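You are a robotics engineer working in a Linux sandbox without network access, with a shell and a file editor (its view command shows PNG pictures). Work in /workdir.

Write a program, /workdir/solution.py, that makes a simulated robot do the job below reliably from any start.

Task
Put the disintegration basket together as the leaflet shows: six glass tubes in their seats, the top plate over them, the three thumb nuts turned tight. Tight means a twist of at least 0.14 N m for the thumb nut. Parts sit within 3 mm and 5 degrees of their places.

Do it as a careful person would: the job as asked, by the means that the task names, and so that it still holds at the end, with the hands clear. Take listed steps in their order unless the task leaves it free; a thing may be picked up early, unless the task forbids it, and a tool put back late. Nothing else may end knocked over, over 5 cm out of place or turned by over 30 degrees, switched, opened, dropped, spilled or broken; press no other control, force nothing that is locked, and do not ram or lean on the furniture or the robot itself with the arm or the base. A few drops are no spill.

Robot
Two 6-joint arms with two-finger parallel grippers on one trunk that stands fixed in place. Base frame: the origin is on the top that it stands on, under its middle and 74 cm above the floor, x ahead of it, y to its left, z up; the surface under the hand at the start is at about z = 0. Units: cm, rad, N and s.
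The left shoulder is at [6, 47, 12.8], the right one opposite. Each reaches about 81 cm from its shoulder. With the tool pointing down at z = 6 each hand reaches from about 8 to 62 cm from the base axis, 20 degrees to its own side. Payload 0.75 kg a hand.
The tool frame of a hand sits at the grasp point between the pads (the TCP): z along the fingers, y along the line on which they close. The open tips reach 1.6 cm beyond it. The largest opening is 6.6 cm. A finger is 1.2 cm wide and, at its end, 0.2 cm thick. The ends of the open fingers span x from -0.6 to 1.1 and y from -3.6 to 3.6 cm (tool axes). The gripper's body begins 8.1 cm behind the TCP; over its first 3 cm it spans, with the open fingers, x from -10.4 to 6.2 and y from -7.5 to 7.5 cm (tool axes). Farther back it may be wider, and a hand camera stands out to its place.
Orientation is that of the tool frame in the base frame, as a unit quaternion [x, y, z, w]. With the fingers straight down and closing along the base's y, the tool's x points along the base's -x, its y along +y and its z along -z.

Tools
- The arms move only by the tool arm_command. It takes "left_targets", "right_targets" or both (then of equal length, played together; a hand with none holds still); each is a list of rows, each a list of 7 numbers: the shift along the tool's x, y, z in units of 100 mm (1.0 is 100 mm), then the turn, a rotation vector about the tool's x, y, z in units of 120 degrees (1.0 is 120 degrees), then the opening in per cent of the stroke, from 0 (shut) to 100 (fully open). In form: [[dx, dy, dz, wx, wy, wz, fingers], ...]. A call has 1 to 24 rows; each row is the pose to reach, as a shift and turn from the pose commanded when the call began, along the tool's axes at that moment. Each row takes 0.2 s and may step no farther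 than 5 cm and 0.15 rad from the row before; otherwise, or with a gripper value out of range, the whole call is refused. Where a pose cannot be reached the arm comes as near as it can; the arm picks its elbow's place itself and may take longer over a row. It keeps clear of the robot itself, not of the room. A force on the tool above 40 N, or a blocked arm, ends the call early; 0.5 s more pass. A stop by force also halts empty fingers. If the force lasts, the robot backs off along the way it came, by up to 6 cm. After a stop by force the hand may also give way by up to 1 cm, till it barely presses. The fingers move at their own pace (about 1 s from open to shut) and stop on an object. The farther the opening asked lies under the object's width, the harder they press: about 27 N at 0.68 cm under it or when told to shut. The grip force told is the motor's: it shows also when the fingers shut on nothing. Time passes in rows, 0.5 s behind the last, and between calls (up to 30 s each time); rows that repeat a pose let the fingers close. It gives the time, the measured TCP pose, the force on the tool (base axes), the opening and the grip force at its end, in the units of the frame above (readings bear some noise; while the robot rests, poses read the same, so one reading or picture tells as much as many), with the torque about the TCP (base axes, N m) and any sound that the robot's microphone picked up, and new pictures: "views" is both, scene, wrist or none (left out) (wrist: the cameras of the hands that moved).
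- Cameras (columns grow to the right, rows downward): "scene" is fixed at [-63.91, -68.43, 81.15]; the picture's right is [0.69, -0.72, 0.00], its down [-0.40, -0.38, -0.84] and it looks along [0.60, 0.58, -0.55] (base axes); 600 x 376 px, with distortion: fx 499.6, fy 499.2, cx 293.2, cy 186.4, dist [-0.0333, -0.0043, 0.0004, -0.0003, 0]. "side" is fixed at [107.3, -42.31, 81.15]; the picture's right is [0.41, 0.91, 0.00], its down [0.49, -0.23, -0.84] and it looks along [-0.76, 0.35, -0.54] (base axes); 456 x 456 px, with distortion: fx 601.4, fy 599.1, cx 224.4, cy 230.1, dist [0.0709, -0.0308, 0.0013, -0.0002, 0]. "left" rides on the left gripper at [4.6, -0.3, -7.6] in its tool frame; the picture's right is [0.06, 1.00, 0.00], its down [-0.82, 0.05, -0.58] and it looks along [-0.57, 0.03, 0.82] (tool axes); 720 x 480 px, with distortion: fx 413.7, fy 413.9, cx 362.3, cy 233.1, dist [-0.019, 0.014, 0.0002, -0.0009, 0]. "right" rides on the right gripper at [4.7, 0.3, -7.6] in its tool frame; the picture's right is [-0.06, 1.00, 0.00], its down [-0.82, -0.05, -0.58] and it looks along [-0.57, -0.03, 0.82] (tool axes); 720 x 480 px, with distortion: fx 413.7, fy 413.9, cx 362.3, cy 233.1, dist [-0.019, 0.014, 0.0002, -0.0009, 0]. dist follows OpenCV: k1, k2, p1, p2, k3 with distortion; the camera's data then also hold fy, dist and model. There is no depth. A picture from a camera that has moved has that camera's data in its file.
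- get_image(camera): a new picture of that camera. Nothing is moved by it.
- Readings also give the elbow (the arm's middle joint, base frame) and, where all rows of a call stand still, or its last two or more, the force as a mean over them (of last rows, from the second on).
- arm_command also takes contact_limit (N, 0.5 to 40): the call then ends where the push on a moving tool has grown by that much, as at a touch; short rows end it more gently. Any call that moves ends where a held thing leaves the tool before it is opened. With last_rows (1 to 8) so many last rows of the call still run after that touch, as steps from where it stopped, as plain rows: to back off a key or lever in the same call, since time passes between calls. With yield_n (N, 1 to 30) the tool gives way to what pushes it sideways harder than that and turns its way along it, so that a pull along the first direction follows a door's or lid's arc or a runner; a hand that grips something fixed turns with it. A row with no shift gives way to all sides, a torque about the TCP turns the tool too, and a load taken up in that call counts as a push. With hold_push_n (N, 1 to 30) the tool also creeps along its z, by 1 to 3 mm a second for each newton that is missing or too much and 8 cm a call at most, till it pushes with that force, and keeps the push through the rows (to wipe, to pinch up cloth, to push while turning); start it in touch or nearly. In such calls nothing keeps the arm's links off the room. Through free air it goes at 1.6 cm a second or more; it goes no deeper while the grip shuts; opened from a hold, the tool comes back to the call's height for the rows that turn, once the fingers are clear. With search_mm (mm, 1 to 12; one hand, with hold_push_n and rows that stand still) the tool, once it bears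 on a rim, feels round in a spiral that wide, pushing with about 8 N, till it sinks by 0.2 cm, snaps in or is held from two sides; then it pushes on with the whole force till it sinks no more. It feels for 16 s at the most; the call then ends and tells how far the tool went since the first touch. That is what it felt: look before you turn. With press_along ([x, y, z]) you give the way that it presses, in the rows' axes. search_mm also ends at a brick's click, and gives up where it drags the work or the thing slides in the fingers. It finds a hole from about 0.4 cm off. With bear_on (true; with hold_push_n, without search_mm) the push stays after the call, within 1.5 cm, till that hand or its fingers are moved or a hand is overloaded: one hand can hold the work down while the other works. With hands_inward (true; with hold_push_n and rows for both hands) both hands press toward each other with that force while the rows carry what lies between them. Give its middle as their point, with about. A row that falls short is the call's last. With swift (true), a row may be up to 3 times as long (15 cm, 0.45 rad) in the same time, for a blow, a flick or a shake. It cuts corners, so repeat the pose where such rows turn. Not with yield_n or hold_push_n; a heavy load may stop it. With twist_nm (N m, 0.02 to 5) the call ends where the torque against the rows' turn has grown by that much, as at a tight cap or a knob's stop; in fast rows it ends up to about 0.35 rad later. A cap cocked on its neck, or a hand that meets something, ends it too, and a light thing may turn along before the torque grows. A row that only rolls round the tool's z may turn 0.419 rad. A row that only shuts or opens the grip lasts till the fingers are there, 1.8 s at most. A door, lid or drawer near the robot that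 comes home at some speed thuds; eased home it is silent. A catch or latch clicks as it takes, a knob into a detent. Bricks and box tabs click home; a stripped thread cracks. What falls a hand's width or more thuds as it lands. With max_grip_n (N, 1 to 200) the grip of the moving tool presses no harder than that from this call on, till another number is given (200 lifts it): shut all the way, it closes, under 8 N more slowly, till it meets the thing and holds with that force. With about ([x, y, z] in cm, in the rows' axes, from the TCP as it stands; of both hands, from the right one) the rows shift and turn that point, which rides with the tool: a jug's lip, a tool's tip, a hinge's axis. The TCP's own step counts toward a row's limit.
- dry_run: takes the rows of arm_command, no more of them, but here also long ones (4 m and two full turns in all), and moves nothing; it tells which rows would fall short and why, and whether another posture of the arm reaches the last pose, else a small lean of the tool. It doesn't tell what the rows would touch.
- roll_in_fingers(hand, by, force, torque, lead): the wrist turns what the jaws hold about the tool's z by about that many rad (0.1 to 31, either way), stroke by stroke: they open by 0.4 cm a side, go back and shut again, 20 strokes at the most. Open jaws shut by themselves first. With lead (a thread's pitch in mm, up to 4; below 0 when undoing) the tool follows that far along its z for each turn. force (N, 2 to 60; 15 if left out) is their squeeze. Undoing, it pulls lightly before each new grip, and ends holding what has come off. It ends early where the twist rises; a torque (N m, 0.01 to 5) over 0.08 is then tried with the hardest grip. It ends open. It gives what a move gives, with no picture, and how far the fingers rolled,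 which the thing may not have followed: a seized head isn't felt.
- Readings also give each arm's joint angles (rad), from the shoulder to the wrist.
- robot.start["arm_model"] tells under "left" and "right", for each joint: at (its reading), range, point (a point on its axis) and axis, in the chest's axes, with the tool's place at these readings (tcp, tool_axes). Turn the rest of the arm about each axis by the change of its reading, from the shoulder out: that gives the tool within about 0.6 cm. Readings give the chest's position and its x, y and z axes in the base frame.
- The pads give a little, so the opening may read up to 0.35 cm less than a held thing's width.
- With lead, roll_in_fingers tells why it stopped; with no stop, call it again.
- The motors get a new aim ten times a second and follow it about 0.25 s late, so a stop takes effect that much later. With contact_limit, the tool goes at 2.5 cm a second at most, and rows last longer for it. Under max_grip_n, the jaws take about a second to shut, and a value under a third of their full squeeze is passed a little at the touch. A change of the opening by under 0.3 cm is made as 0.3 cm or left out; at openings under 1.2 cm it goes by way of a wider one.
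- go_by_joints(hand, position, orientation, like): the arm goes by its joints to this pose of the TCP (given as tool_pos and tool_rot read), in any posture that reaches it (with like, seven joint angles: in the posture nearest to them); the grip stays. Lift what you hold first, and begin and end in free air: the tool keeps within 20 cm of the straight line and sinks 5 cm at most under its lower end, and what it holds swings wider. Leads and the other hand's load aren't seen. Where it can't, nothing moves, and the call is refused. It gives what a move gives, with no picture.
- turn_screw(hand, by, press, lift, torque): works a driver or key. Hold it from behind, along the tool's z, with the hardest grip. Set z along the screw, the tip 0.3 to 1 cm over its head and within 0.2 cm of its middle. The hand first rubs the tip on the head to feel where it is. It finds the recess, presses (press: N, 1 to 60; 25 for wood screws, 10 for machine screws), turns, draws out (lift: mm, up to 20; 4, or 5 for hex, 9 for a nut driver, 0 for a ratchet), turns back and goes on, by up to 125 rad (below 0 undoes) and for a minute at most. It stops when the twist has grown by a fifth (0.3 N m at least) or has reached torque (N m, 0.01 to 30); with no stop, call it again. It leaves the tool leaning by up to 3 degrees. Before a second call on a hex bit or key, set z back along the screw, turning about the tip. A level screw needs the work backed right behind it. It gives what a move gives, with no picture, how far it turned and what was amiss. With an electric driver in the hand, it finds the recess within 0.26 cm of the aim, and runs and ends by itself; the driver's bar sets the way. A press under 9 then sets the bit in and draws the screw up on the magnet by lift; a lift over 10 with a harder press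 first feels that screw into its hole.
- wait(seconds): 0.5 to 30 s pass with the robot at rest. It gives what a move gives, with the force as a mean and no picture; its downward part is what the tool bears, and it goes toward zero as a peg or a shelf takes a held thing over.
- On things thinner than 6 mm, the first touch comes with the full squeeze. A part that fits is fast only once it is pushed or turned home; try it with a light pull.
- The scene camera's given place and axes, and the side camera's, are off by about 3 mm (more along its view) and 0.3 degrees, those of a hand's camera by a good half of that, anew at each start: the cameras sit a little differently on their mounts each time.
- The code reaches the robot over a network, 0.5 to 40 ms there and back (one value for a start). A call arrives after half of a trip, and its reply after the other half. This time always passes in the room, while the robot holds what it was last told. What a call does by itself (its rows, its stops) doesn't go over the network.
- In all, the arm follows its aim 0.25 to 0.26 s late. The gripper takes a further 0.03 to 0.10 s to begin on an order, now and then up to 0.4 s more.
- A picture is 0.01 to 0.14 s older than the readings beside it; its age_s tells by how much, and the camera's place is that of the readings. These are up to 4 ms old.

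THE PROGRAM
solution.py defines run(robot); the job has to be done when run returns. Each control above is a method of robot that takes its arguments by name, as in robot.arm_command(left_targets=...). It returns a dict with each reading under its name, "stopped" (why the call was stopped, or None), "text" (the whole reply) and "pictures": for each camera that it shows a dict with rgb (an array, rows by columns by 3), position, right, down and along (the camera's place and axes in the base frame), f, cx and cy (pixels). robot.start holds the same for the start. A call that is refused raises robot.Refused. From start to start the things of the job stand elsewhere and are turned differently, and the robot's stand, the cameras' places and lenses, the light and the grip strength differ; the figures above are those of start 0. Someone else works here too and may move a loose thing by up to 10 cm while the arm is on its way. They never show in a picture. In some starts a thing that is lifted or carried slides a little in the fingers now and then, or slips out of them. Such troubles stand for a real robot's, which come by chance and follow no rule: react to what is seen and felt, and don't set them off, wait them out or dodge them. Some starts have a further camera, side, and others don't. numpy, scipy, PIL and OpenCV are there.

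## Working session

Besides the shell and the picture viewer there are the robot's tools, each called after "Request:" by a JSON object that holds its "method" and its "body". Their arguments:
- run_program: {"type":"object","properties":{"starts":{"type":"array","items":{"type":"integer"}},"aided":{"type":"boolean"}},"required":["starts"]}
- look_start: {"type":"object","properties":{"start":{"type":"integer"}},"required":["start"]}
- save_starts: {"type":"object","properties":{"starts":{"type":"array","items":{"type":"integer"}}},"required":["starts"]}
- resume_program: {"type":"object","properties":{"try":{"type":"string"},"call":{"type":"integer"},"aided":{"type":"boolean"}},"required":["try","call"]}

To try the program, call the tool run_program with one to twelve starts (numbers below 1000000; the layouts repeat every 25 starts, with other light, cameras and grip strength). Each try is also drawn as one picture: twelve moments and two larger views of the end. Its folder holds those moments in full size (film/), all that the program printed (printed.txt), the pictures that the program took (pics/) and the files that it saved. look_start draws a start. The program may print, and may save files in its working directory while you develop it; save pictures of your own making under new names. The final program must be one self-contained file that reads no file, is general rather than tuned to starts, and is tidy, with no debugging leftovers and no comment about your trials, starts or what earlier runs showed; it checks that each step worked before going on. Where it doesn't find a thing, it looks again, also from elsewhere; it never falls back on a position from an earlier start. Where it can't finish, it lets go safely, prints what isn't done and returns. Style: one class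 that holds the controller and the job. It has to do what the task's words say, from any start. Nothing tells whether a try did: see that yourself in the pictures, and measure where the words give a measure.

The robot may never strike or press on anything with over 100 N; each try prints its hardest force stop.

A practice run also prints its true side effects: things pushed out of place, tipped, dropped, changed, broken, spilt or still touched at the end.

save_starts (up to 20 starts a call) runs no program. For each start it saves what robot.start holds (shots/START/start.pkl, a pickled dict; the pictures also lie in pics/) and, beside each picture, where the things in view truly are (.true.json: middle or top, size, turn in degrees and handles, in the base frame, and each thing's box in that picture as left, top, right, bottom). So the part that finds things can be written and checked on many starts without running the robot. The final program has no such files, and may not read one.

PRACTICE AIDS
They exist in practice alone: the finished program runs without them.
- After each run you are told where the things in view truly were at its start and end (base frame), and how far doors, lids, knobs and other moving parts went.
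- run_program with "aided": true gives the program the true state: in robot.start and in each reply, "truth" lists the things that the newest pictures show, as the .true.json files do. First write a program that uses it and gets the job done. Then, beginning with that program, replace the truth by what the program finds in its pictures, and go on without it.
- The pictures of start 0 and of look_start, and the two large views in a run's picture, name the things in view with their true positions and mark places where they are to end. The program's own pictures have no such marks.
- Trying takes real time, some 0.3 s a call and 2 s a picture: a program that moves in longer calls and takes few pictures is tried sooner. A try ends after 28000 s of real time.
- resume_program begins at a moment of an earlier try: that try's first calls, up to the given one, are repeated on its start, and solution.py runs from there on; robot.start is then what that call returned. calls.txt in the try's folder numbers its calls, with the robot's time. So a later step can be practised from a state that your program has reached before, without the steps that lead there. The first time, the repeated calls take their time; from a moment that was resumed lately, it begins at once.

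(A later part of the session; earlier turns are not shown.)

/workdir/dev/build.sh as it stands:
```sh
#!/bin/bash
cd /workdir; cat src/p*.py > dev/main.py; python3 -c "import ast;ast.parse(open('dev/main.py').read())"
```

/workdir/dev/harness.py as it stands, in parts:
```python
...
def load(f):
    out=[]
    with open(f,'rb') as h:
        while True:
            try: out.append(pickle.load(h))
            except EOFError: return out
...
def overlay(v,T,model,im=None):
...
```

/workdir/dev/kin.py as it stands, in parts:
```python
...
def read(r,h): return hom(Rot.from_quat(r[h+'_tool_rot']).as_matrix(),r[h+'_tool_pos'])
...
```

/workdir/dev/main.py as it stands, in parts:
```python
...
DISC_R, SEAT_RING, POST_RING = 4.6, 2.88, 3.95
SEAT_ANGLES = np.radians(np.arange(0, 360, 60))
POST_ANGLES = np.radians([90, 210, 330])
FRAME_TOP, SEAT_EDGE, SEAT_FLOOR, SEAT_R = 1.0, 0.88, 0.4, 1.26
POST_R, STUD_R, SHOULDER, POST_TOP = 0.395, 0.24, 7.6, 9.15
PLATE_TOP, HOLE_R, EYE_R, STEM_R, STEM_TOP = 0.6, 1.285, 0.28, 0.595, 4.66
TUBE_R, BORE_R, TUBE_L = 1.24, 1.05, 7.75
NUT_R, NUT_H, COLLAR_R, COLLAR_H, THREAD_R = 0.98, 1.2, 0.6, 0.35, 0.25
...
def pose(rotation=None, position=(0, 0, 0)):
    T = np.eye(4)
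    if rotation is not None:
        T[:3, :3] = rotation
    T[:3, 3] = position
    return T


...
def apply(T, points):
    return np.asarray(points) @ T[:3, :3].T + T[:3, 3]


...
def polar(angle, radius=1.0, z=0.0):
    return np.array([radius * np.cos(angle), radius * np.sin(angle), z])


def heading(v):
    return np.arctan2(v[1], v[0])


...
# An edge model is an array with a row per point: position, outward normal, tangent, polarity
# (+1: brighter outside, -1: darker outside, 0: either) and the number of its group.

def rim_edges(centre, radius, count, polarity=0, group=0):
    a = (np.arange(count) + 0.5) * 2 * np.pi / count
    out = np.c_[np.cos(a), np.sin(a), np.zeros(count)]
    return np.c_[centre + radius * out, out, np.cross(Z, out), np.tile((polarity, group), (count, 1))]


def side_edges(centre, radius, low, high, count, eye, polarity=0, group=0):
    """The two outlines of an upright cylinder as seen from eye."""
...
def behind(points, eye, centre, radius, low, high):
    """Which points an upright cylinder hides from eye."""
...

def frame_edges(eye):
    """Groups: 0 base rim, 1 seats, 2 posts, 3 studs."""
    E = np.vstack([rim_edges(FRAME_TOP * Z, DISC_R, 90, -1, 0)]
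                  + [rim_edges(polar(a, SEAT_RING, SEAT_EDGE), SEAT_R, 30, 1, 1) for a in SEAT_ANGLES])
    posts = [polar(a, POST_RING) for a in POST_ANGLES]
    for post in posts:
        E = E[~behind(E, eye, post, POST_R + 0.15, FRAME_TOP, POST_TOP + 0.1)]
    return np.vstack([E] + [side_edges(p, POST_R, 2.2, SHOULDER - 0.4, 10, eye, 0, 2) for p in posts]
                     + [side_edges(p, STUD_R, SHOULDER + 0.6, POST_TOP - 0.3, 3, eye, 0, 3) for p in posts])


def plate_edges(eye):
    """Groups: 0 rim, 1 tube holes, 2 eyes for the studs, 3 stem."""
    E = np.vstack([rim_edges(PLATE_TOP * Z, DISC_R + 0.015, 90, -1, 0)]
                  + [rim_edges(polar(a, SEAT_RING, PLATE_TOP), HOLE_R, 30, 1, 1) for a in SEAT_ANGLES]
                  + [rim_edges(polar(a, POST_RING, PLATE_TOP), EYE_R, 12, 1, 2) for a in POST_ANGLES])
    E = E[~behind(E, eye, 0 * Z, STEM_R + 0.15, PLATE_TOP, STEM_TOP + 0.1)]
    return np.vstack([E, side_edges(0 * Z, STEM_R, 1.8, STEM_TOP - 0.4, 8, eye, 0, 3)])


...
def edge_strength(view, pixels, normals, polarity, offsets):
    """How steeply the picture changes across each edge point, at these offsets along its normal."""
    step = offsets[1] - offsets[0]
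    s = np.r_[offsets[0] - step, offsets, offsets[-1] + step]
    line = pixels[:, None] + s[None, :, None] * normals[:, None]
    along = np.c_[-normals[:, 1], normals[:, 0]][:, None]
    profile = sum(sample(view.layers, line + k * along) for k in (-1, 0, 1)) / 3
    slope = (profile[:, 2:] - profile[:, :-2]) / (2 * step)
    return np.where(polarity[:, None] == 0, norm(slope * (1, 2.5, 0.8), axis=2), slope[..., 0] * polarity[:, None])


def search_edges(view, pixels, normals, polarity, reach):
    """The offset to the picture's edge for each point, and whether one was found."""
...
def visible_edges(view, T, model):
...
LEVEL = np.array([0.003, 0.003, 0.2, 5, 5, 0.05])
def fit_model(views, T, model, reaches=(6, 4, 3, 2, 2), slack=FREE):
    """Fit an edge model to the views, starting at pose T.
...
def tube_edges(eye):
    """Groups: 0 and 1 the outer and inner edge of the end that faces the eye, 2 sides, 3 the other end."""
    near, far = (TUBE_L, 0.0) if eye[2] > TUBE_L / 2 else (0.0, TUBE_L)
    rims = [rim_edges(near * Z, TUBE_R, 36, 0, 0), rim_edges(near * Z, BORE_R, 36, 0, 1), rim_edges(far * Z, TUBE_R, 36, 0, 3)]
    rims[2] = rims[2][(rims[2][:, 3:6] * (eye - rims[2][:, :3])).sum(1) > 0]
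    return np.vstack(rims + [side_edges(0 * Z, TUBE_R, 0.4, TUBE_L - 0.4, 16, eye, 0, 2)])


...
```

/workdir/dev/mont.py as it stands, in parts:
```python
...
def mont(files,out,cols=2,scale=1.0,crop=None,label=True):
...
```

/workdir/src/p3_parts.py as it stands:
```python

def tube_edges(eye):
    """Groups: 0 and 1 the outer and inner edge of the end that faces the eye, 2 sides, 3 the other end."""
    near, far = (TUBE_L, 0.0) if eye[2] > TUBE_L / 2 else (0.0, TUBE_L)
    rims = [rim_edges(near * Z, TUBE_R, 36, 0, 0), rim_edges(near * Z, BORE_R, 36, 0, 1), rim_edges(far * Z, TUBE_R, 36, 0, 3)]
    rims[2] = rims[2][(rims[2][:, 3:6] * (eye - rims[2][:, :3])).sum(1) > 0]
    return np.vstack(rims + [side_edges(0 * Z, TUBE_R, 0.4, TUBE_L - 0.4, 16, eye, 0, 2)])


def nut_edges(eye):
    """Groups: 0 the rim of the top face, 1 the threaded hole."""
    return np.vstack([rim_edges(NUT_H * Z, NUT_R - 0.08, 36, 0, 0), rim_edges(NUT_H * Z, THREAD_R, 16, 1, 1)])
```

```bash
cd /workdir && cat runs/009_start18/printed.txt | cut -c1-200 && cat /tmp/tab.py && ls start0/pics shots/0 shots/0/pics
```

```text
frame [20.71 -0.62  0.  ] 106.15054195203257 rms 0.6325779644562269 [8, 8] 0.5611671599999997
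[ 0.96  0.54 -0.25 -1.54 -0.94  1.5 ] [-0.12 -0.11  0.04]
[ 0.59  0.25  0.12 -1.56 -0.81  0.06] [ 0.09 -0.08  0.04]
checkpoint boot call 38
tube [13.4 34.4  0. ] [13.67 34.35 -0.09] 0.9067796610169492 {0: np.float64(0.9444444444444444), 1: np.float64(0.8888888888888888), 2: np.float64(0.84375), 3: np.float64(1.0)}
at grasp tcp [13.89 34.01  7.85] err [ 0.21  0.25  0.3   0.22  0.04 -0.14] F [ 1.  -0.7  7.1] M [ 0.22  0.18 -0.01] open 3.99
gripped tcp [13.88 34.03  7.82] err [ 0.22  0.24  0.3   0.11  0.25 -0.46] F [-0.1 -0.3  5.9] M [-0.02  0.01  0.  ] open 2.38
held [ 0.53 -0.1   7.77] [-0.01  0.01 -1.  ] 0.6428571428571429 {0: np.float64(0.3333333333333333), 1: np.float64(0.5), 2: np.float64(0.8636363636363636), 3: np.float64(1.0)}
frame [20.75 -0.61 -0.01] 0.6607142857142857
low tcp [20.4   2.16  9.49] err [-0.35 -0.21 -0.19  0.46 -1.4   2.17] F [ 1.  -2.2  5.6] M [0.3  0.11 0.02] open 2.38
settle calls 3
settled tcp [20.38  2.28  9.15] err [-0.11  0.    0.09  0.19 -0.16  0.76] F [  5.3 -19.1   0.1] M [0.2  0.12 0.04] open 2.38
held [ 0.49 -0.11  7.83]
z0.6 tcp [20.35  2.25  8.51] err [-0.2   0.14 -0.03 -0.06 -0.54  1.43] F [ 0.1 -1.7  4.4] M [0.27 0.21 0.04] open 2.38
z0.2 tcp [20.38  2.27  8.19] err [-0.27  0.06 -0.04  0.2  -0.29  2.16] F [ 1.4 -1.4  7.6] M [ 0.28  0.25 -0.01] open 2.38
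z-0.2 tcp [20.4   2.24  8.18] err [-0.4   0.01 -0.03  0.4  -0.62  6.16] F [ 2.6 -4.5 14.8] M [ 0.38  0.33 -0.05] open 2.38
z-0.6 tcp [20.43  2.16  8.16] err [-1.1  -0.21 -0.03  0.76 -1.36  9.89] F [ 1.5 -5.3 18.2] M [0.4  0.36 0.02] open 2.38
in seat [ 2.65 -0.03  0.33] [2.88 0.   0.  ] [ 0.55 -0.03  7.82]
open tcp [20.41  2.19  8.17] err  F [ 0.  -0.7  0.3] M [ 0.35  0.   -0.01] open 3.17
left [2.79 0.01 0.33] [0.01 0.01 1.  ] 0.42016806722689076
tube [20.2 24.   0.8] [20.43 23.87  0.7 ] 0.8739495798319328 {0: np.float64(0.9722222222222222), 1: np.float64(0.9444444444444444), 2: np.float64(0.625), 3: np.float64(1.0)}
at grasp tcp [20.67 23.55  8.14] err [ 0.34  0.32  0.28  0.31  0.21 -0.11] F [ 0.7 -1.3  6. ] M [ 0.25  0.11 -0.03] open 3.99
gripped tcp [20.7 23.5  8.1] err [ 0.16  0.2   0.22  0.61 -0.23 -0.5 ] F [ 1.8 -4.1  8.5] M [ 0.29  0.25 -0.01] open 2.38
held [ 0.37 -0.03  7.48] [ 0.02 -0.01 -1.  ] 0.8271604938271605 {0: np.float64(0.9), 1: np.float64(0.9583333333333334), 2: np.float64(0.9090909090909091), 3: np.float64(0.4)}
frame [20.77 -0.82  0.01] 0.7349397590361446
low tcp [18.13 -0.84  9.2 ] err [-0.55 -0.05 -0.07  1.48 -2.02  2.17] F [ 0.  -2.3  4.5] M [0.28 0.   0.  ] open 2.38
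settle calls 2
settled tcp [17.92 -0.65  8.7 ] err [ 0.24 -0.34 -0.05 -0.7  -0.15 -0.88] F [  6.  -18.7   0.7] M [ 0.2   0.17 -0.02] open 2.38
held [ 0.34 -0.1   7.49]
z0.6 tcp [18.05 -0.69  8.46] err [-0.52 -0.21 -0.22  0.65 -0.54  3.81] F [  5.6 -20.1   0.7] M [ 0.3  -0.02 -0.01] open 2.38
z0.2 tcp [18.06 -0.73  8.47] err [-0.89 -0.13  0.12  0.74 -1.    7.84] F [ 0.9 -2.9 13.7] M [0.37 0.02 0.  ] open 2.38
z-0.2 tcp [18.05 -0.84  8.45] err [-1.38 -0.28  0.07  0.59 -2.04 11.67] F [ 1.7 -8.  18.3] M [ 0.51  0.13 -0.03] open 2.38
z-0.6 tcp [18.06 -0.96  8.47] err [-1.74 -0.46 -0.01  0.79 -3.27 15.88] F [-0.6  3.1 20.1] M [0.31 0.21 0.  ] open 2.38
in seat [0.59 2.45 0.93] [1.44 2.49 0.  ] [ 0.42 -0.06  7.51]
open tcp [18.07 -0.9   8.48] err  F [ 0.6 -6.1  1.2] M [ 0.28  0.04 -0.02] open 3.17
left [1.17 2.51 0.24] [-0.    0.01  1.  ] 0.7457627118644068
tube [16.6 15.2  0.8] [16.72 15.1   0.75] 0.907563025210084 {0: np.float64(0.9444444444444444), 1: np.float64(0.8333333333333334), 2: np.float64(0.90625), 3: np.float64(1.0)}
at grasp tcp [16.8  14.68  8.68] err [ 0.03  0.24  0.22 -0.46 -0.45 -0.17] F [ 0.5 -1.7  4.1] M [0.26 0.15 0.07] open 3.96
gripped tcp [16.8  14.72  8.53] err [ 0.28  0.32  0.24 -0.46 -0.04 -1.66] F [-1.6  2.5  3.5] M [-0.2  -0.01  0.01] open 2.34
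held [ 0.41 -0.06  7.83] [-0.01  0.   -1.  ] 0.5238095238095238 {0: np.float64(0.3333333333333333), 1: np.float64(0.46153846153846156), 2: np.float64(0.7272727272727273), 3: np.float64(0.6)}
frame [20.77 -0.88  0.01] 0.64
low tcp [18.91 -3.31  9.55] err [-0.41  0.    0.19 -1.04 -1.68  1.98] F [ 1.2 -2.4  4.9] M [ 0.34 -0.01 -0.02] open 2.34
settle calls 5
settled tcp [19.04 -3.1   9.09] err [ 0.    0.01 -0.07  0.22  0.34 -0.63] F [-4.  13.9 -2.5] M [-0.2  -0.18 -0.03] open 2.34
held [ 0.47 -0.08  7.82]
z0.6 tcp [18.96 -3.14  8.49] err [ 0.47  0.13  0.11 -0.61 -0.02  0.42] F [ 0.1 -0.8  3.1] M [0.24 0.2  0.02] open 2.34
z0.2 tcp [18.99 -3.17  8.15] err [ 0.13  0.27  0.1  -0.23 -0.3   1.01] F [  6.2 -21.4   1.2] M [0.38 0.04 0.02] open 2.34
z-0.2 tcp [19.04 -3.22  8.15] err [-0.32  0.15  0.01  0.24 -0.81  5.04] F [  6.1 -19.7   2.2] M [ 0.33  0.27 -0.03] open 2.34
z-0.6 tcp [19.09 -3.31  8.13] err [-0.5  -0.21 -0.03  0.74 -1.72  8.79] F [ 2.1 -4.7 14.6] M [ 0.43  0.13 -0.01] open 2.34
in seat [-2.06  2.47  0.26] [-1.44  2.49  0.  ] [ 0.38 -0.14  7.88]
open tcp [19.09 -3.32  8.13] err  F [ 1.4 -4.6  2.2] M [0.31 0.04 0.01] open 3.23
left [-1.72  2.52  0.28] [ 0.01 -0.02  1.  ] 0.8305084745762712
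tube [23.8 13.   0. ] [23.93 12.84 -0.06] 0.8403361344537815 {0: np.float64(0.9722222222222222), 1: np.float64(0.75), 2: np.float64(0.71875), 3: np.float64(1.0)}
at grasp tcp [24.1  12.47  8.46] err [-0.28  0.03 -0.04 -0.11 -0.24  0.71] F [ 0.3 -2.8  5.3] M [ 0.29  0.1  -0.03] open 3.93
gripped tcp [24.11 12.45  8.42] err [-0.38 -0.02 -0.16 -0.03 -0.43  0.32] F [ 0.7 -2.1  7. ] M [0.26 0.2  0.01] open 2.34
held [0.52 0.   8.47] [-0.02 -0.   -1.  ] 0.5568181818181818 {0: np.float64(0.3181818181818182), 1: np.float64(0.46153846153846156), 2: np.float64(0.68), 3: np.float64(0.8666666666666667)}
frame [20.58 -0.74  0.  ] 0.2422907488986784
low tcp [21.94 -3.58 10.21] err [-0.26  0.08  0.25  1.19 -2.38  2.3 ] F [ 0.8 -3.3  6.3] M [ 0.28  0.15 -0.02] open 2.34
settle calls 8
settled tcp [21.83 -3.31  9.85] err [-0.06  0.15  0.11  0.13  0.36  0.73] F [ 1.8 -6.8 -5.1] M [0.07 0.16 0.05] open 2.34
held [ 0.51 -0.06  8.47]
z0.6 tcp [21.92 -3.42  9.35] err [-0.47 -0.3  -0.12  1.06 -0.75  2.69] F [ 1.3 -4.3  5.6] M [0.21 0.14 0.02] open 2.34
z0.2 tcp [21.86 -3.41  9.03] err [-0.37 -0.38 -0.02  0.46 -0.7   3.55] F [ 1.1 -3.4  5.2] M [ 0.17  0.13 -0.02] open 2.34
z-0.2 tcp [21.91 -3.42  8.8 ] err [-0.29 -0.38 -0.33  0.92 -0.73  5.19] F [  3.3 -11.   12.1] M [ 0.44  0.27 -0.02] open 2.34
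z-0.6 tcp [22.02 -3.44  8.78] err [-0.78 -0.53 -0.23  2.02 -0.96  9.02] F [  4.2 -10.7  14.6] M [ 0.4   0.35 -0.07] open 2.34
in seat [-3.23 -0.1   0.24] [-2.88  0.    0.  ] [0.54 0.01 8.53]
open tcp [22.02 -3.47  8.78] err  F [ 1.9 -3.2 -0.3] M [ 0.29  0.   -0.02] open 3.23
left [-3.03  0.04  0.32] [-0.    0.01  1.  ] 0.3949579831932773
checkpoint tubes call 137
import json,glob,pickle
for s in range(25):
    st=pickle.load(open(f'shots/{s}/start.pkl','rb'))
    th={}
    print('START',s,list(st['pictures']),st['left_tool_pos'],st['right_tool_pos'],st['chest position'], st['pictures']['scene']['position'],st['pictures']['scene']['f'],st['pictures']['scene']['rgb'].shape,st['pictures']['left']['f'],st['pictures']['left']['rgb'].shape)
    for f in glob.glob(f'shots/{s}/pics/*.true.json'):
        for t in json.load(open(f))['things']:
            th[(t['name'],tuple(t['centre']))]=t
    for k in sorted(th):
        t=th[k]; print('   ',t['name'],t['centre'],'yaw',t['yaw'],'tilt',t['tilt'], t['size'] if 'hold' in t['name'] or 'frame' in t['name'] else '')
shots/0:
pics
start.pkl

shots/0/pics:
000_left.json
000_left.png
000_left.true.json
000_right.json
000_right.png
000_right.true.json
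000_scene.json
000_scene.png
000_scene.true.json
000_side.json
000_side.png
000_side.true.json

start0/pics:
000_left.json
000_left.png
000_right.json
000_right.png
000_scene.json
000_scene.png
000_side.json
000_side.png
```

View /workdir/start0/pics/000_scene.png

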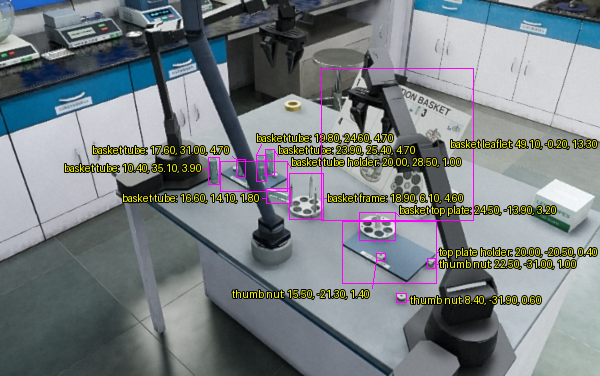

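```bash
cd /workdir && cp /tmp/tab.py dev/tab.py; cat > dev/lay.py <<'E'
import json,glob,pickle,numpy as np
def layout(s):
    th={}
    for f in glob.glob(f'/workdir/shots/{s%25}/pics/*.true.json'):
        for t in json.load(open(f))['things']: th[(t['name'],tuple(t['centre']))]=t
    return [th[k] for k in sorted(th)]
if __name__=='__main__':
  for s in range(25):
    L=layout(s); f=lambda t:'(%.0f,%.0f,%.1f%s)'%(*t['centre'],'' if t['tilt']==0 else ' t%d'%t['tilt'])
    g=lambda n:' '.join(f(t) for t in L if t['name']==n)
    print(s,'F',g('basket frame'),'P',g('basket top plate'),'N',g('thumb nut'),'| T',g('basket tube'),'| L',[(round(t['centre'][0]),round(t['centre'][1]),round(t['yaw'])) for t in L if 'leaf' in t['name']])
  print(set(t['name'] for s in range(25) for t in layout(s)))
  print([t for t in layout(6) if t['name']=='thumb nut'])
E
python3 dev/lay.py
```

```text
0 F (19,6,4.6) P (24,-14,3.2) N (8,-32,0.6) (16,-21,1.4) (22,-31,1.0 t90) | T (10,35,3.9) (15,24,4.7) (17,14,1.8 t81) (18,31,4.7) (20,25,4.7) (24,25,4.7) | L [(49, 0, -101)]
1 F (24,10,4.6) P (18,-11,3.2) N (14,-31,0.6) (18,-27,1.4) (21,-22,1.4) | T (12,33,1.7 t83) (15,29,4.7) (16,14,1.2 t90) (21,34,4.7) (31,31,1.3 t90) (31,38,1.2 t90) | L [(43, 0, -93)]
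2 F (21,4,4.6) P (18,-14,3.2) N (10,-26,0.6) (23,-24,1.4) (24,-29,1.4) | T (13,18,3.9) (14,35,4.7) (18,28,4.7) (21,18,3.9) (30,40,1.2 t90) (32,36,1.2 t90) | L [(46, 6, -78)]
3 F (20,-3,4.6) P (19,-21,3.2) N (9,-29,1.4) (10,-17,1.4) (19,-35,1.4) | T (9,33,3.9) (12,20,4.7) (14,15,3.9) (14,29,4.7) (18,22,4.7) (22,15,3.9) | L [(44, 2, -104)]
4 F (22,2,4.6) P (16,-18,3.2) N (2,-34,0.6) (17,-29,1.4) (18,-33,1.4) | T (3,33,3.9) (5,13,1.3 t90) (8,23,4.7) (15,34,3.9) (20,34,3.9) (21,10,1.9 t80) | L [(40, -2, -91)]
5 F (23,9,4.6) P (23,-12,3.2) N (11,-34,0.6) (13,-19,1.4) (21,-24,1.4) | T (8,28,1.2 t90) (9,34,3.9) (20,27,4.7) (22,18,3.9) (23,32,4.7) (23,39,3.9) | L [(45, 8, -99)]
6 F (15,5,4.6) P (14,-19,3.2) N (5,-31,0.6 t180) (15,-36,0.6) (19,-33,1.4) | T (3,18,1.2 t90) (4,27,3.9) (13,18,4.7) (17,22,4.7) (18,36,1.2 t90) (19,18,4.7) | L [(44, 2, -108)]
7 F (18,10,4.6) P (27,-18,3.2) N (8,-28,0.6) (12,-14,0.6) (25,-30,1.4) | T (15,18,3.9) (17,27,4.7) (18,38,3.9) (25,18,3.9) (26,30,4.7) (27,39,3.9) | L [(43, 11, -84)]
8 F (15,4,4.6) P (22,-18,3.2) N (17,-39,0.6) (20,-28,1.4) (21,-32,1.4) | T (9,28,1.2 t90) (16,18,4.7) (19,26,4.7) (24,24,4.7) (24,10,1.3 t90) (25,34,3.9) | L [(47, 6, -108)]
9 F (25,-1,4.6) P (25,-21,3.2) N (17,-27,1.4) (17,-38,1.4) (23,-38,1.4) | T (9,20,1.3 t90) (9,29,3.9) (18,13,4.7) (21,18,4.7) (23,8,3.9) (31,26,1.2 t90) | L [(44, -4, -93)]
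10 F (25,-6,4.6) P (24,-19,3.1 t9) N (18,-38,1.0 t90) (19,-41,0.6) (35,-36,0.6) | T (8,32,3.9) (16,8,3.9) (22,17,4.7) (24,25,4.7) (25,8,3.9) (29,32,1.3 t90) | L [(44, -11, -95)]
11 F (24,-7,4.6) P (17,-25,3.2) N (11,-34,0.6) (24,-40,1.4) (26,-34,1.4) | T (9,18,1.2 t90) (14,32,3.9) (14,9,3.9) (24,19,4.7) (27,8,3.9) (30,32,1.3 t90) | L [(44, -11, -94)]
12 F (15,-5,4.6) P (13,-29,3.1 t10) N (18,-40,1.4) (23,-28,1.4) (27,-37,1.4) | T (8,17,1.3 t90) (9,25,3.9) (14,20,4.7) (19,33,1.2 t90) (24,18,4.7) (24,8,3.9) | L [(48, -13, -71)]
13 F (20,-3,4.6) P (11,-19,3.2) N (8,-34,1.4) (14,-27,1.4) (18,-35,1.4) | T (3,31,3.9) (11,12,3.9) (19,18,4.7) (19,29,4.7) (21,34,3.9) (21,13,3.9) | L [(42, -3, -96)]
14 F (21,6,4.6) P (22,-10,3.2) N (17,-32,0.6) (20,-30,0.6 t180) (25,-27,1.4) | T (8,34,3.9) (18,14,1.2 t90) (20,34,4.7) (21,39,3.9) (24,28,4.7) (25,18,3.9) | L [(46, 10, -79)]
15 F (17,4,4.6) P (18,-12,3.2) N (18,-34,0.6) (26,-18,1.4) (26,-31,0.6) | T (15,24,4.7) (16,18,3.9) (19,32,2.1 t90) (23,14,1.2 t90) (24,26,4.7) (26,30,2.0 t90) | L [(48, -1, -99)]
16 F (22,3,4.6) P (24,-13,3.2) N (7,-24,0.6) (14,-19,1.4) (24,-29,1.4) | T (10,33,3.9) (16,26,4.7) (18,18,3.9) (21,36,4.7) (24,19,3.9) (30,43,1.3 t90) | L [(47, -4, -77)]
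17 F (15,1,4.6) P (22,-25,3.2) N (8,-31,0.6) (20,-36,1.4) (26,-34,1.4) | T (8,21,1.2 t90) (18,29,4.7) (19,34,3.9) (25,13,3.9) (25,26,4.7) (29,18,2.7 t66) | L [(41, 9, -94)]
18 F (21,-0,4.6) P (23,-19,3.2) N (10,-31,0.6) (22,-36,0.6) (24,-30,1.4) | T (8,25,1.3 t90) (13,34,3.9) (17,15,4.7) (20,24,4.7) (24,13,3.9) (30,21,1.2 t90) | L [(43, 6, -92)]
19 F (16,6,4.6) P (24,-14,3.2) N (14,-31,1.4) (24,-32,1.4) (25,-27,1.4) | T (8,31,3.9) (14,26,4.7) (15,21,4.7) (22,28,4.7) (25,36,4.7) (26,18,3.9) | L [(44, -2, -84)]
20 F (20,2,4.6) P (9,-16,3.2) N (3,-29,0.6) (15,-36,0.6) (16,-29,1.4) | T (2,34,3.9) (4,22,1.2 t90) (11,15,4.7) (17,18,4.7) (17,26,4.7) (26,23,1.2 t90) | L [(44, 4, -94)]
21 F (25,-10,4.6) P (27,-24,3.2) N (11,-34,0.6) (17,-28,1.4) (22,-37,1.4) | T (10,6,1.3 t90) (14,32,1.2 t90) (18,13,4.7) (24,18,4.7) (31,14,1.3 t90) (31,29,1.2 t90) | L [(45, 3, -91)]
22 F (14,8,4.6) P (13,-16,3.0 t9) N (6,-30,0.6) (24,-24,1.4) (24,-18,1.4) | T (9,27,1.2 t90) (10,32,3.9) (15,18,3.9) (18,31,4.7) (24,34,4.7) (32,27,1.2 t90) | L [(46, -7, -92)]
23 F (16,-5,4.6) P (20,-19,3.2) N (2,-29,0.6) (10,-19,1.4) (15,-31,1.4) | T (-9,26,1.3 t90) (5,21,1.3 t90) (16,18,4.7) (19,29,4.7) (20,12,3.9) (21,23,4.7) | L [(39, 9, -91)]
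24 F (16,3,4.6) P (16,-16,2.9 t8) N (4,-30,0.6) (21,-26,1.4) (21,-32,1.4) | T (-1,34,3.9) (17,10,1.9 t80) (17,34,3.9) (20,21,4.7) (22,34,3.9) (23,10,1.2 t90) | L [(44, -5, -99)]
{'basket top plate', 'top plate holder', 'thumb nut', 'basket tube holder', 'basket tube', 'basket leaflet', 'label tape roll', 'lens wipe box', 'basket frame'}
[{'name': 'thumb nut', 'centre': [5.3, -30.6, 0.6], 'size': [2.0, 1.9, 1.2], 'yaw': -127.0, 'tilt': 180, 'foot_top_z': [0.0, 1.2]}, {'name': 'thumb nut', 'centre': [14.9, -36.4, 0.6], 'size': [2.0, 1.9, 1.2], 'yaw': 82.0, 'tilt': 0, 'foot_top_z': [0.0, 1.2]}, {'name': 'thumb nut', 'centre': [19.4, -32.6, 1.4], 'size': [2.0, 1.9, 1.2], 'yaw': -87.0, 'tilt': 0, 'foot_top_z': [0.8, 2.0]}]
```

```bash
cd /workdir && dev/build.sh && cat > /tmp/o1.py <<'E'
import sys; sys.path.insert(0,'/workdir/dev')
from main import *; from harness import *; from mont import mont
import pickle
V=pickle.load(open('runs/009_start18/views.pkl','rb'))
ims=[overlay(v,v.fit[1],tube_edges if v.fit[0]=='tube' else frame_edges) for v in V[21:28]]
mont([ims[i] for i in (0,2,3,4,5,6)],'v/a.png',2,1.0)
E
python3 /tmp/o1.py
```

```text
(no output)
```

View /workdir/v/a.png

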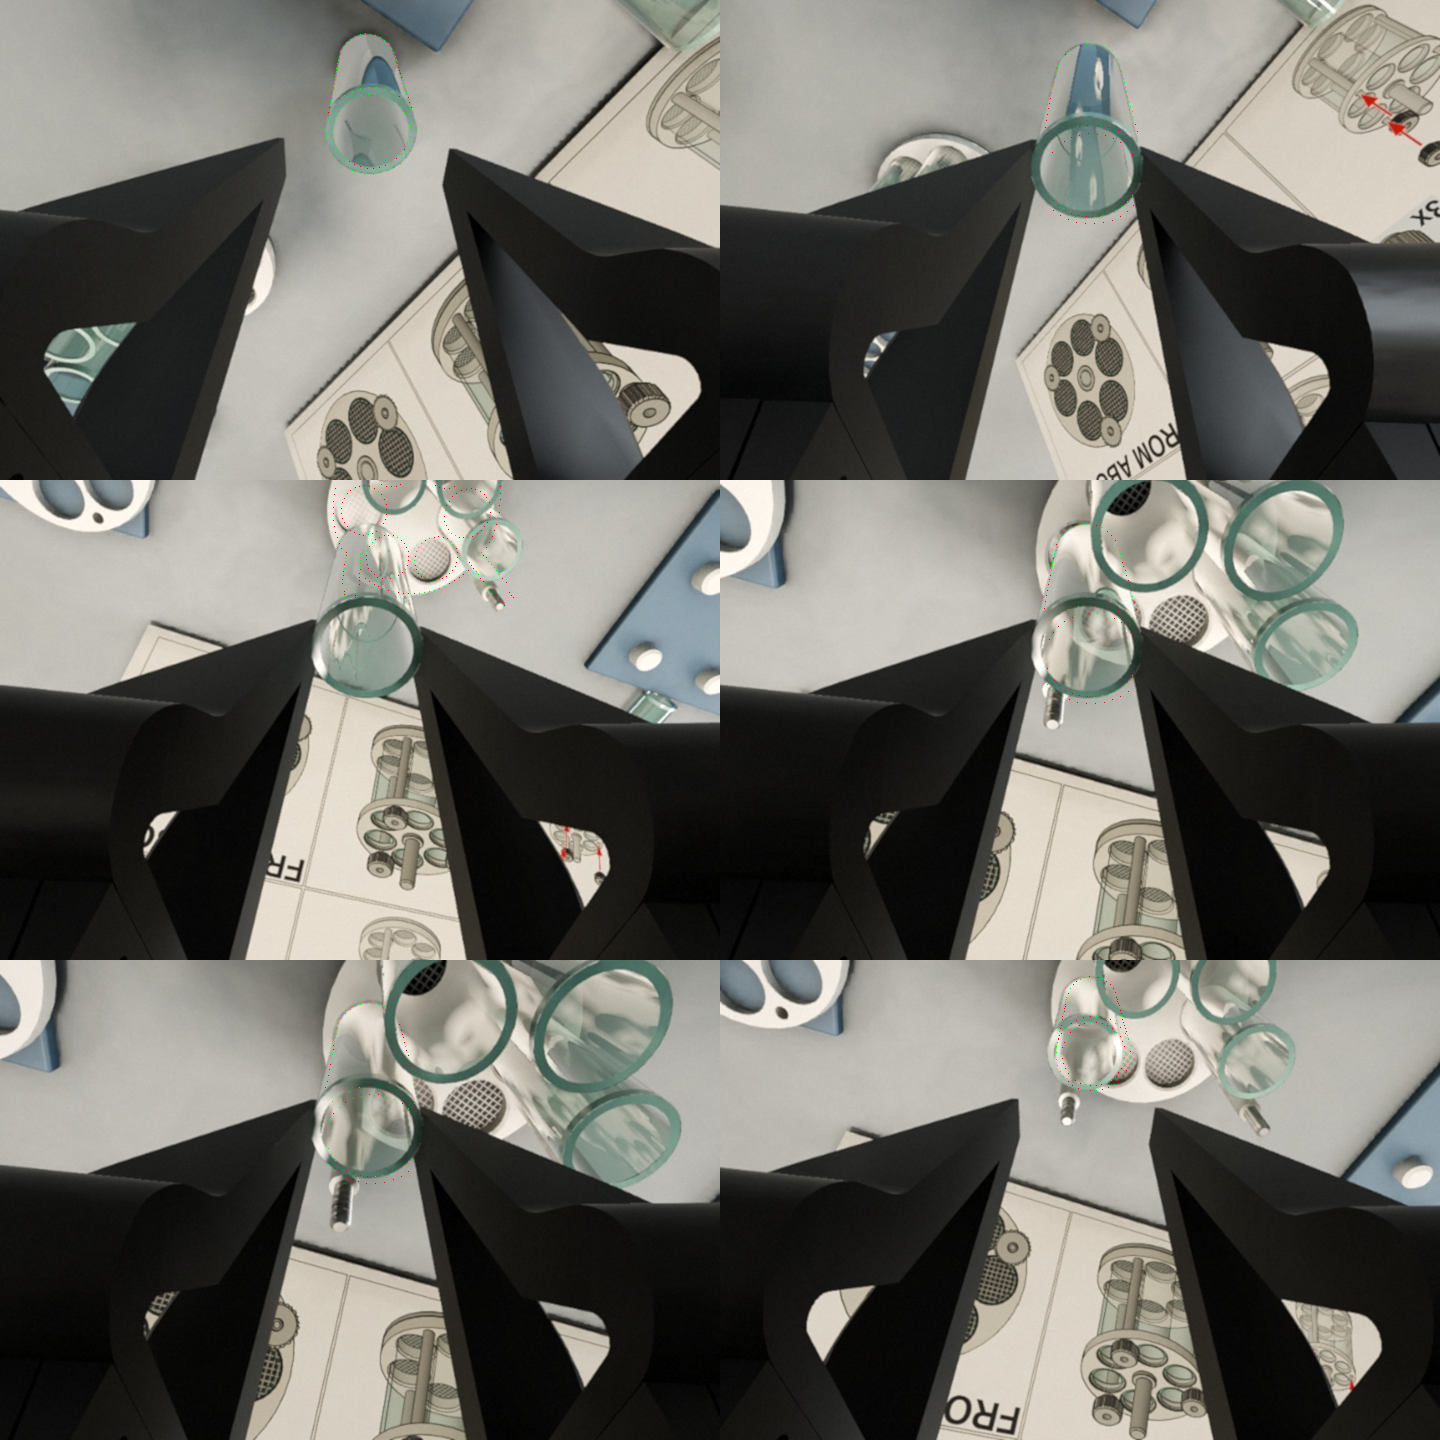

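```bash
cd /workdir && python3 - <<'E'
import re
s=open('src/p2_vision.py').read()
s=s.replace("""    return np.where(polarity[:, None] == 0, norm(slope * (1, 2.5, 0.8), axis=2), slope[..., 0] * polarity[:, None])""",
"""    polarity = polarity[:, None]
    return np.select([polarity == 0, np.abs(polarity) == 1], [norm(slope * (1, 2.5, 0.8), axis=2), slope[..., 0] * polarity],
                     1.5 * slope[..., 1] * polarity)""")
s=s.replace("(+1: brighter outside, -1: darker outside, 0: either)","(+-1: brighter or darker outside, +-2: more or less green outside, 0: any change)")
open('src/p2_vision.py','w').write(s)
s=open('src/p3_parts.py').read()
s=s.replace("TUBE_R, 36, 0, 0)","TUBE_R, 36, -2, 0)").replace("BORE_R, 36, 0, 1)","BORE_R, 36, 2, 1)")
open('src/p3_parts.py','w').write(s)
E
dev/build.sh; cat > /tmp/o1.py <<'E'
import sys; sys.path.insert(0,'/workdir/dev')
from main import *; from harness import *; from mont import mont
import pickle,main
np.set_printoptions(precision=2,suppress=True,linewidth=200)
V=pickle.load(open('runs/009_start18/views.pkl','rb'))
ims=[]
for i,v in enumerate(V):
    if v.fit[0]!='tube': continue
    f=fit_model([v],v.fit[1],tube_edges,(12,8,6,4,2,2)); H=inv(v.tool)@f.pose
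    M,E,px,n=visible_edges(v,f.pose,tube_edges); off,ok=search_edges(v,px,n,E[:,9],3)
    d=norm(apply(M,E[:,:3]),axis=1)/414
    print(i,'top in tool',apply(H,TUBE_L*Z),'bot',H[:3,3],'%.2f'%f.score,[ '%.2f'%x for x in f.groups.values()],'resid',np.array([np.median((off*d)[ok&(E[:,10]==g)]) for g in range(4)])*10)
    if i in (2,9,16,23,25,27): ims.append(cv2.resize(overlay(v,f.pose,tube_edges)[0:250,250:480],None,fx=2,fy=2,interpolation=cv2.INTER_NEAREST))
mont(ims,'v/a.png',3,1.0)
E
python3 /tmp/o1.py
```

```text
0 top in tool [0.26 0.14 3.12] bot [ 0.16  0.15 10.87] 0.82 ['0.81', '0.75', '0.88', '0.93'] resid [ 0.11 -0.1  -0.06 -0.02]
1 top in tool [ 0.49 -0.14  0.19] bot [ 0.44 -0.07  7.94] 0.88 ['0.85', '1.00', '0.71', '1.00'] resid [ 0.03 -0.02 -0.2   0.05]
2 top in tool [ 0.48 -0.14  0.21] bot [ 0.44 -0.03  7.96] 0.92 ['0.86', '1.00', '0.96', '0.80'] resid [ 0.   -0.02 -0.02  0.02]
4 top in tool [ 0.5  -0.14  0.19] bot [ 0.46 -0.09  7.94] 0.89 ['0.90', '1.00', '0.71', '1.00'] resid [ 0.03  0.   -0.21  0.01]
5 top in tool [ 0.49 -0.15  0.18] bot [0.44 0.01 7.93] 0.94 ['0.86', '0.96', '1.00', '0.93'] resid [ 0.02 -0.02  0.03 -0.03]
6 top in tool [ 0.56 -0.2   6.07] bot [ 0.57 -0.15 13.82] 0.87 ['0.81', '0.83', '0.94', '1.00'] resid [ 0.15 -0.08 -0.17  0.06]
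7 top in tool [0.2  0.06 3.23] bot [ 0.17  0.06 10.98] 0.77 ['0.69', '0.89', '0.62', '1.00'] resid [ 0.13 -0.1  -0.11  0.  ]
8 top in tool [ 0.51 -0.14 -0.28] bot [ 0.48 -0.1   7.47] 0.84 ['0.80', '0.92', '0.70', '1.00'] resid [ 0.01 -0.01 -0.08  0.06]
9 top in tool [ 0.49 -0.15 -0.25] bot [ 0.41 -0.01  7.5 ] 0.81 ['1.00', '0.92', '0.77', '0.47'] resid [-0.01  0.01 -0.1   0.15]
11 top in tool [ 0.52 -0.14 -0.29] bot [ 0.51 -0.11  7.46] 0.79 ['1.00', '1.00', '0.48', '0.67'] resid [ 0.01 -0.01 -0.22  0.04]
12 top in tool [ 0.49 -0.13 -0.33] bot [ 0.71 -0.16  7.42] 0.84 ['0.89', '1.00', '0.70', '0.73'] resid [-0.05  0.    0.01 -0.03]
13 top in tool [ 0.74 -0.31  6.23] bot [ 0.64 -0.3  13.98] 0.81 ['0.94', '0.92', '0.56', '0.71'] resid [ 0.14 -0.1  -0.16 -0.03]
14 top in tool [0.34 0.14 3.3 ] bot [ 0.32  0.15 11.05] 0.90 ['0.83', '0.92', '0.91', '1.00'] resid [ 0.06 -0.07 -0.03  0.03]
15 top in tool [ 0.44 -0.15  0.17] bot [ 0.44 -0.05  7.92] 0.96 ['0.90', '1.00', '0.96', '1.00'] resid [-0.03  0.03 -0.07  0.  ]
16 top in tool [ 0.44 -0.14  0.18] bot [ 0.4  -0.03  7.93] 0.90 ['0.90', '1.00', '0.96', '0.64'] resid [-0.02  0.02 -0.07  0.15]
18 top in tool [ 0.45 -0.15  0.18] bot [ 0.44 -0.06  7.93] 0.76 ['0.90', '0.84', '0.71', '0.53'] resid [-0.03  0.03  0.02 -0.05]
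19 top in tool [ 0.39 -0.15  0.23] bot [0.46 0.05 7.97] 0.67 ['0.95', '0.76', '0.46', '0.43'] resid [-0.01  0.02 -0.03  0.06]
20 top in tool [ 0.48 -0.16  5.89] bot [ 0.46 -0.24 13.64] 0.87 ['1.00', '1.00', '0.72', '0.53'] resid [ 0.09 -0.06 -0.15 -0.11]
21 top in tool [0.41 0.   3.38] bot [ 0.4  -0.03 11.13] 0.90 ['0.86', '1.00', '0.78', '1.00'] resid [ 0.09 -0.03 -0.19  0.05]
22 top in tool [ 0.49 -0.14  0.85] bot [ 0.53 -0.02  8.6 ] 0.96 ['0.81', '1.00', '1.00', '1.00'] resid [ 0.01  0.02 -0.06  0.01]
23 top in tool [ 0.51 -0.14  0.83] bot [0.49 0.03 8.58] 0.97 ['0.90', '1.00', '1.00', '0.93'] resid [-0.06  0.02  0.01 -0.02]
25 top in tool [ 0.51 -0.14  0.83] bot [ 0.49 -0.05  8.58] 0.78 ['0.76', '0.96', '0.70', '0.57'] resid [-0.02  0.02 -0.14  0.04]
26 top in tool [ 0.49 -0.13  0.85] bot [ 0.5  -0.02  8.6 ] 0.75 ['0.76', '0.85', '0.67', '0.71'] resid [ 0.03 -0.03 -0.03 -0.07]
27 top in tool [ 0.57 -0.16  6.35] bot [ 0.6  -0.07 14.1 ] 0.71 ['0.75', '0.69', '0.69', '0.71'] resid [ 0.1  -0.12  0.03 -0.25]
```

View /workdir/v/a.png

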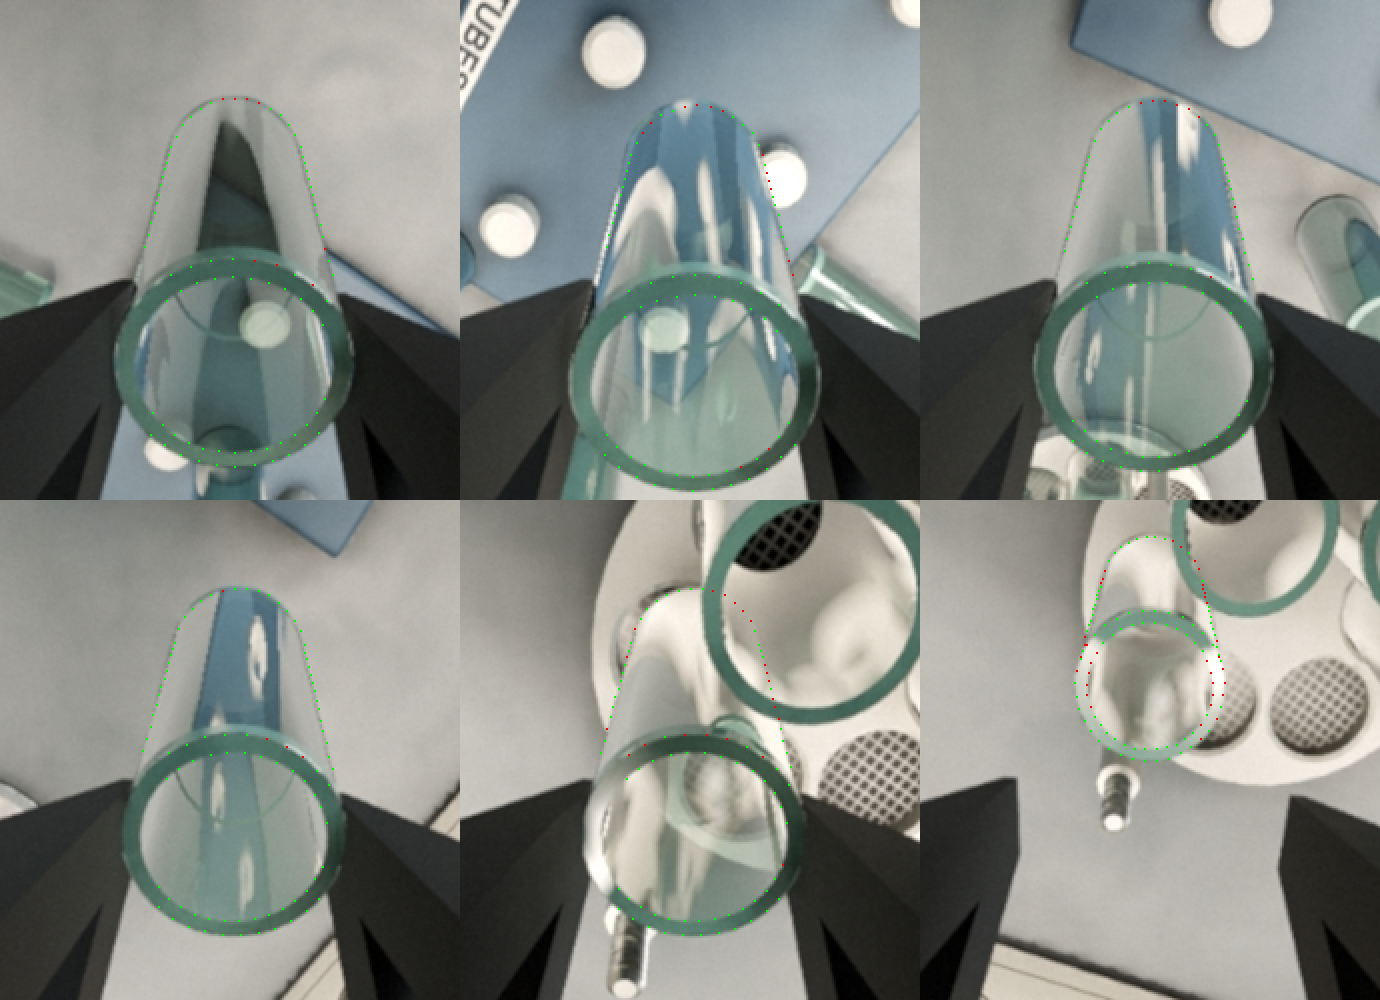

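```bash
cd /workdir && python3 - <<'E'
s=open('src/p2_vision.py').read()
a=s.index("def frame_edges(eye):"); b=s.index("def plate_edges(eye):")
s=s[:a]+'''def mouth_edges(centre, count, group=0):
    """The green ring that the end of a tube shows."""
    return np.vstack([rim_edges(centre, TUBE_R, count, -2, group), rim_edges(centre, BORE_R, count, 2, group)])


def frame_edges(eye, filled=()):
    """Groups: 0 base rim, 1 empty seats, 2 posts, 3 studs, 10 + k the mouth of the tube in seat k."""
    seats = [polar(a, SEAT_RING) for a in SEAT_ANGLES]
    posts = [polar(a, POST_RING) for a in POST_ANGLES]
    E = np.vstack([rim_edges(FRAME_TOP * Z, DISC_R, 90, -1, 0)]
                  + [rim_edges(seat + SEAT_EDGE * Z, SEAT_R, 30, 1, 1) for k, seat in enumerate(seats) if k not in filled])
    for post in posts:
        E = E[~behind(E, eye, post, POST_R + 0.15, FRAME_TOP, POST_TOP + 0.1)]
    E = np.vstack([E] + [side_edges(p, POST_R, 2.2, SHOULDER - 0.4, 10, eye, 0, 2) for p in posts]
                  + [side_edges(p, STUD_R, SHOULDER + 0.6, POST_TOP - 0.3, 3, eye, 0, 3) for p in posts])
    for k in filled:
        E = E[~behind(E, eye, seats[k], TUBE_R + 0.12, FRAME_TOP, TUBE_TOP + 0.1)]
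    return np.vstack([E] + [mouth_edges(seats[k] + TUBE_TOP * Z, 24, 10 + k) for k in filled])


'''+s[b:]
open('src/p2_vision.py','w').write(s)
s=open('src/p1_geometry.py').read()
s=s.replace("TUBE_R, BORE_R, TUBE_L = 1.24, 1.05, 7.75","TUBE_R, BORE_R, TUBE_L, TUBE_TOP = 1.24, 1.05, 7.75, 8.15")
open('src/p1_geometry.py','w').write(s)
E
dev/build.sh; cat > /tmp/o1.py <<'E'
import sys; sys.path.insert(0,'/workdir/dev')
from main import *; from harness import *; from mont import mont
import pickle,main
np.set_printoptions(precision=2,suppress=True,linewidth=200)
V=pickle.load(open('runs/009_start18/views.pkl','rb'))
d,_=pickle.load(open('runs/009_start18/ck_tubes.pkl','rb')); F=d['frame']
ims=[]
for i in (6,10,13,17,20,24,25,26,27):
    v=V[i]; n=i//7+(i%7==6); m=lambda e:frame_edges(e,range(n))
    f=fit_model([v],F,m,(12,8,6,4,2,2),LEVEL); F=f.pose
    print(i,F[:3,3],np.degrees(heading(F[:3,0])),'%.2f'%f.score,f.count,{k:round(float(x),2) for k,x in f.groups.items()})
    for k in range(n):
        g=fit_model([v],F@pose(None,polar(SEAT_ANGLES[k],SEAT_RING,TUBE_TOP)),lambda e:mouth_edges(0*Z,36),(4,2,2),[.005,.005,.01,1,1,1]); 
        if g.count>40: print('   ',k,apply(inv(F),g.pose[:3,3])-polar(SEAT_ANGLES[k],SEAT_RING),g.score)
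    if i in (13,20,25,27): ims.append(cv2.resize(overlay(v,f.pose,m)[0:260,250:600],None,fx=2,fy=2,interpolation=cv2.INTER_CUBIC))
mont(ims,'v/a.png',2,1.0)
E
python3 /tmp/o1.py
```

```text
6 [20.78 -0.8  -0.03] 106.33412345192575 0.89 200 {0: 1.0, 1: 0.89, 2: 0.83, 3: 0.62, 10: 0.88}
    0 [ 0.   -0.02  8.06] 0.8472222222222222
10 [20.77 -0.82 -0.  ] 106.0335008143482 0.81 252 {0: 0.8, 1: 0.84, 2: 0.72, 3: 0.58, 10: 0.96}
    0 [0.04 0.02 8.23] 0.9285714285714286
13 [20.75 -0.82 -0.01] 105.95415076542677 0.85 222 {0: 1.0, 1: 0.95, 2: 0.83, 3: 0.71, 10: 0.77, 11: 0.62}
    1 [-0.   -0.02  8.06] 0.9583333333333334
17 [20.78 -0.89 -0.04] 105.70788099810206 0.68 247 {0: 0.89, 1: 0.59, 2: 0.78, 3: 1.0, 10: 0.16, 11: 0.89}
    0 [-0.01  0.11  8.27] 0.7777777777777778
    1 [-0.01 -0.01  8.05] 0.9047619047619048
20 [20.82 -0.98 -0.06] 106.3567701846435 0.78 242 {0: 1.0, 1: 0.8, 2: 0.72, 3: 0.67, 10: 0.19, 11: 1.0, 12: 0.98}
    0 [-0.01  0.05  8.1 ] 0.9361702127659575
    1 [-0.01 -0.03  8.04] 0.9767441860465116
    2 [-0.03 -0.    8.07] 1.0
24 [20.81 -1.02 -0.09] 106.83554390796827 0.70 248 {0: 0.85, 1: 0.54, 2: 0.42, 3: 0.5, 10: 0.81, 11: 0.92, 12: 1.0}
    0 [-0.02  0.02  8.15] 0.9583333333333334
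25 [20.86 -0.97 -0.12] 106.55830353414584 0.72 212 {0: 0.88, 1: 0.6, 2: 0.53, 3: 0.67, 10: 0.25, 11: 0.96, 12: 0.88}
    1 [ 0.03 -0.02  8.1 ] 0.9705882352941176
    2 [-0.   0.   8.1] 1.0
26 [20.82 -0.89 -0.12] 106.51612819334741 0.65 199 {0: 0.86, 1: 0.51, 2: 0.65, 3: 0.17, 10: 0.23, 11: 0.89, 12: 0.72}
    1 [ 0.02 -0.01  8.12] 0.9850746268656716
    2 [-0.    0.01  8.11] 0.9491525423728814
27 [20.81 -0.92 -0.13] 106.53356800736451 0.85 234 {0: 1.0, 1: 0.95, 2: 0.83, 3: 0.71, 10: 0.79, 11: 0.7, 12: 1.0, 13: 0.77}
    0 [0.   0.01 8.11] 0.9722222222222222
    1 [ 0.03 -0.04  8.12] 1.0
    2 [ 0.   -0.02  8.11] 1.0
    3 [-0.01  0.02  8.17] 0.7083333333333334
```

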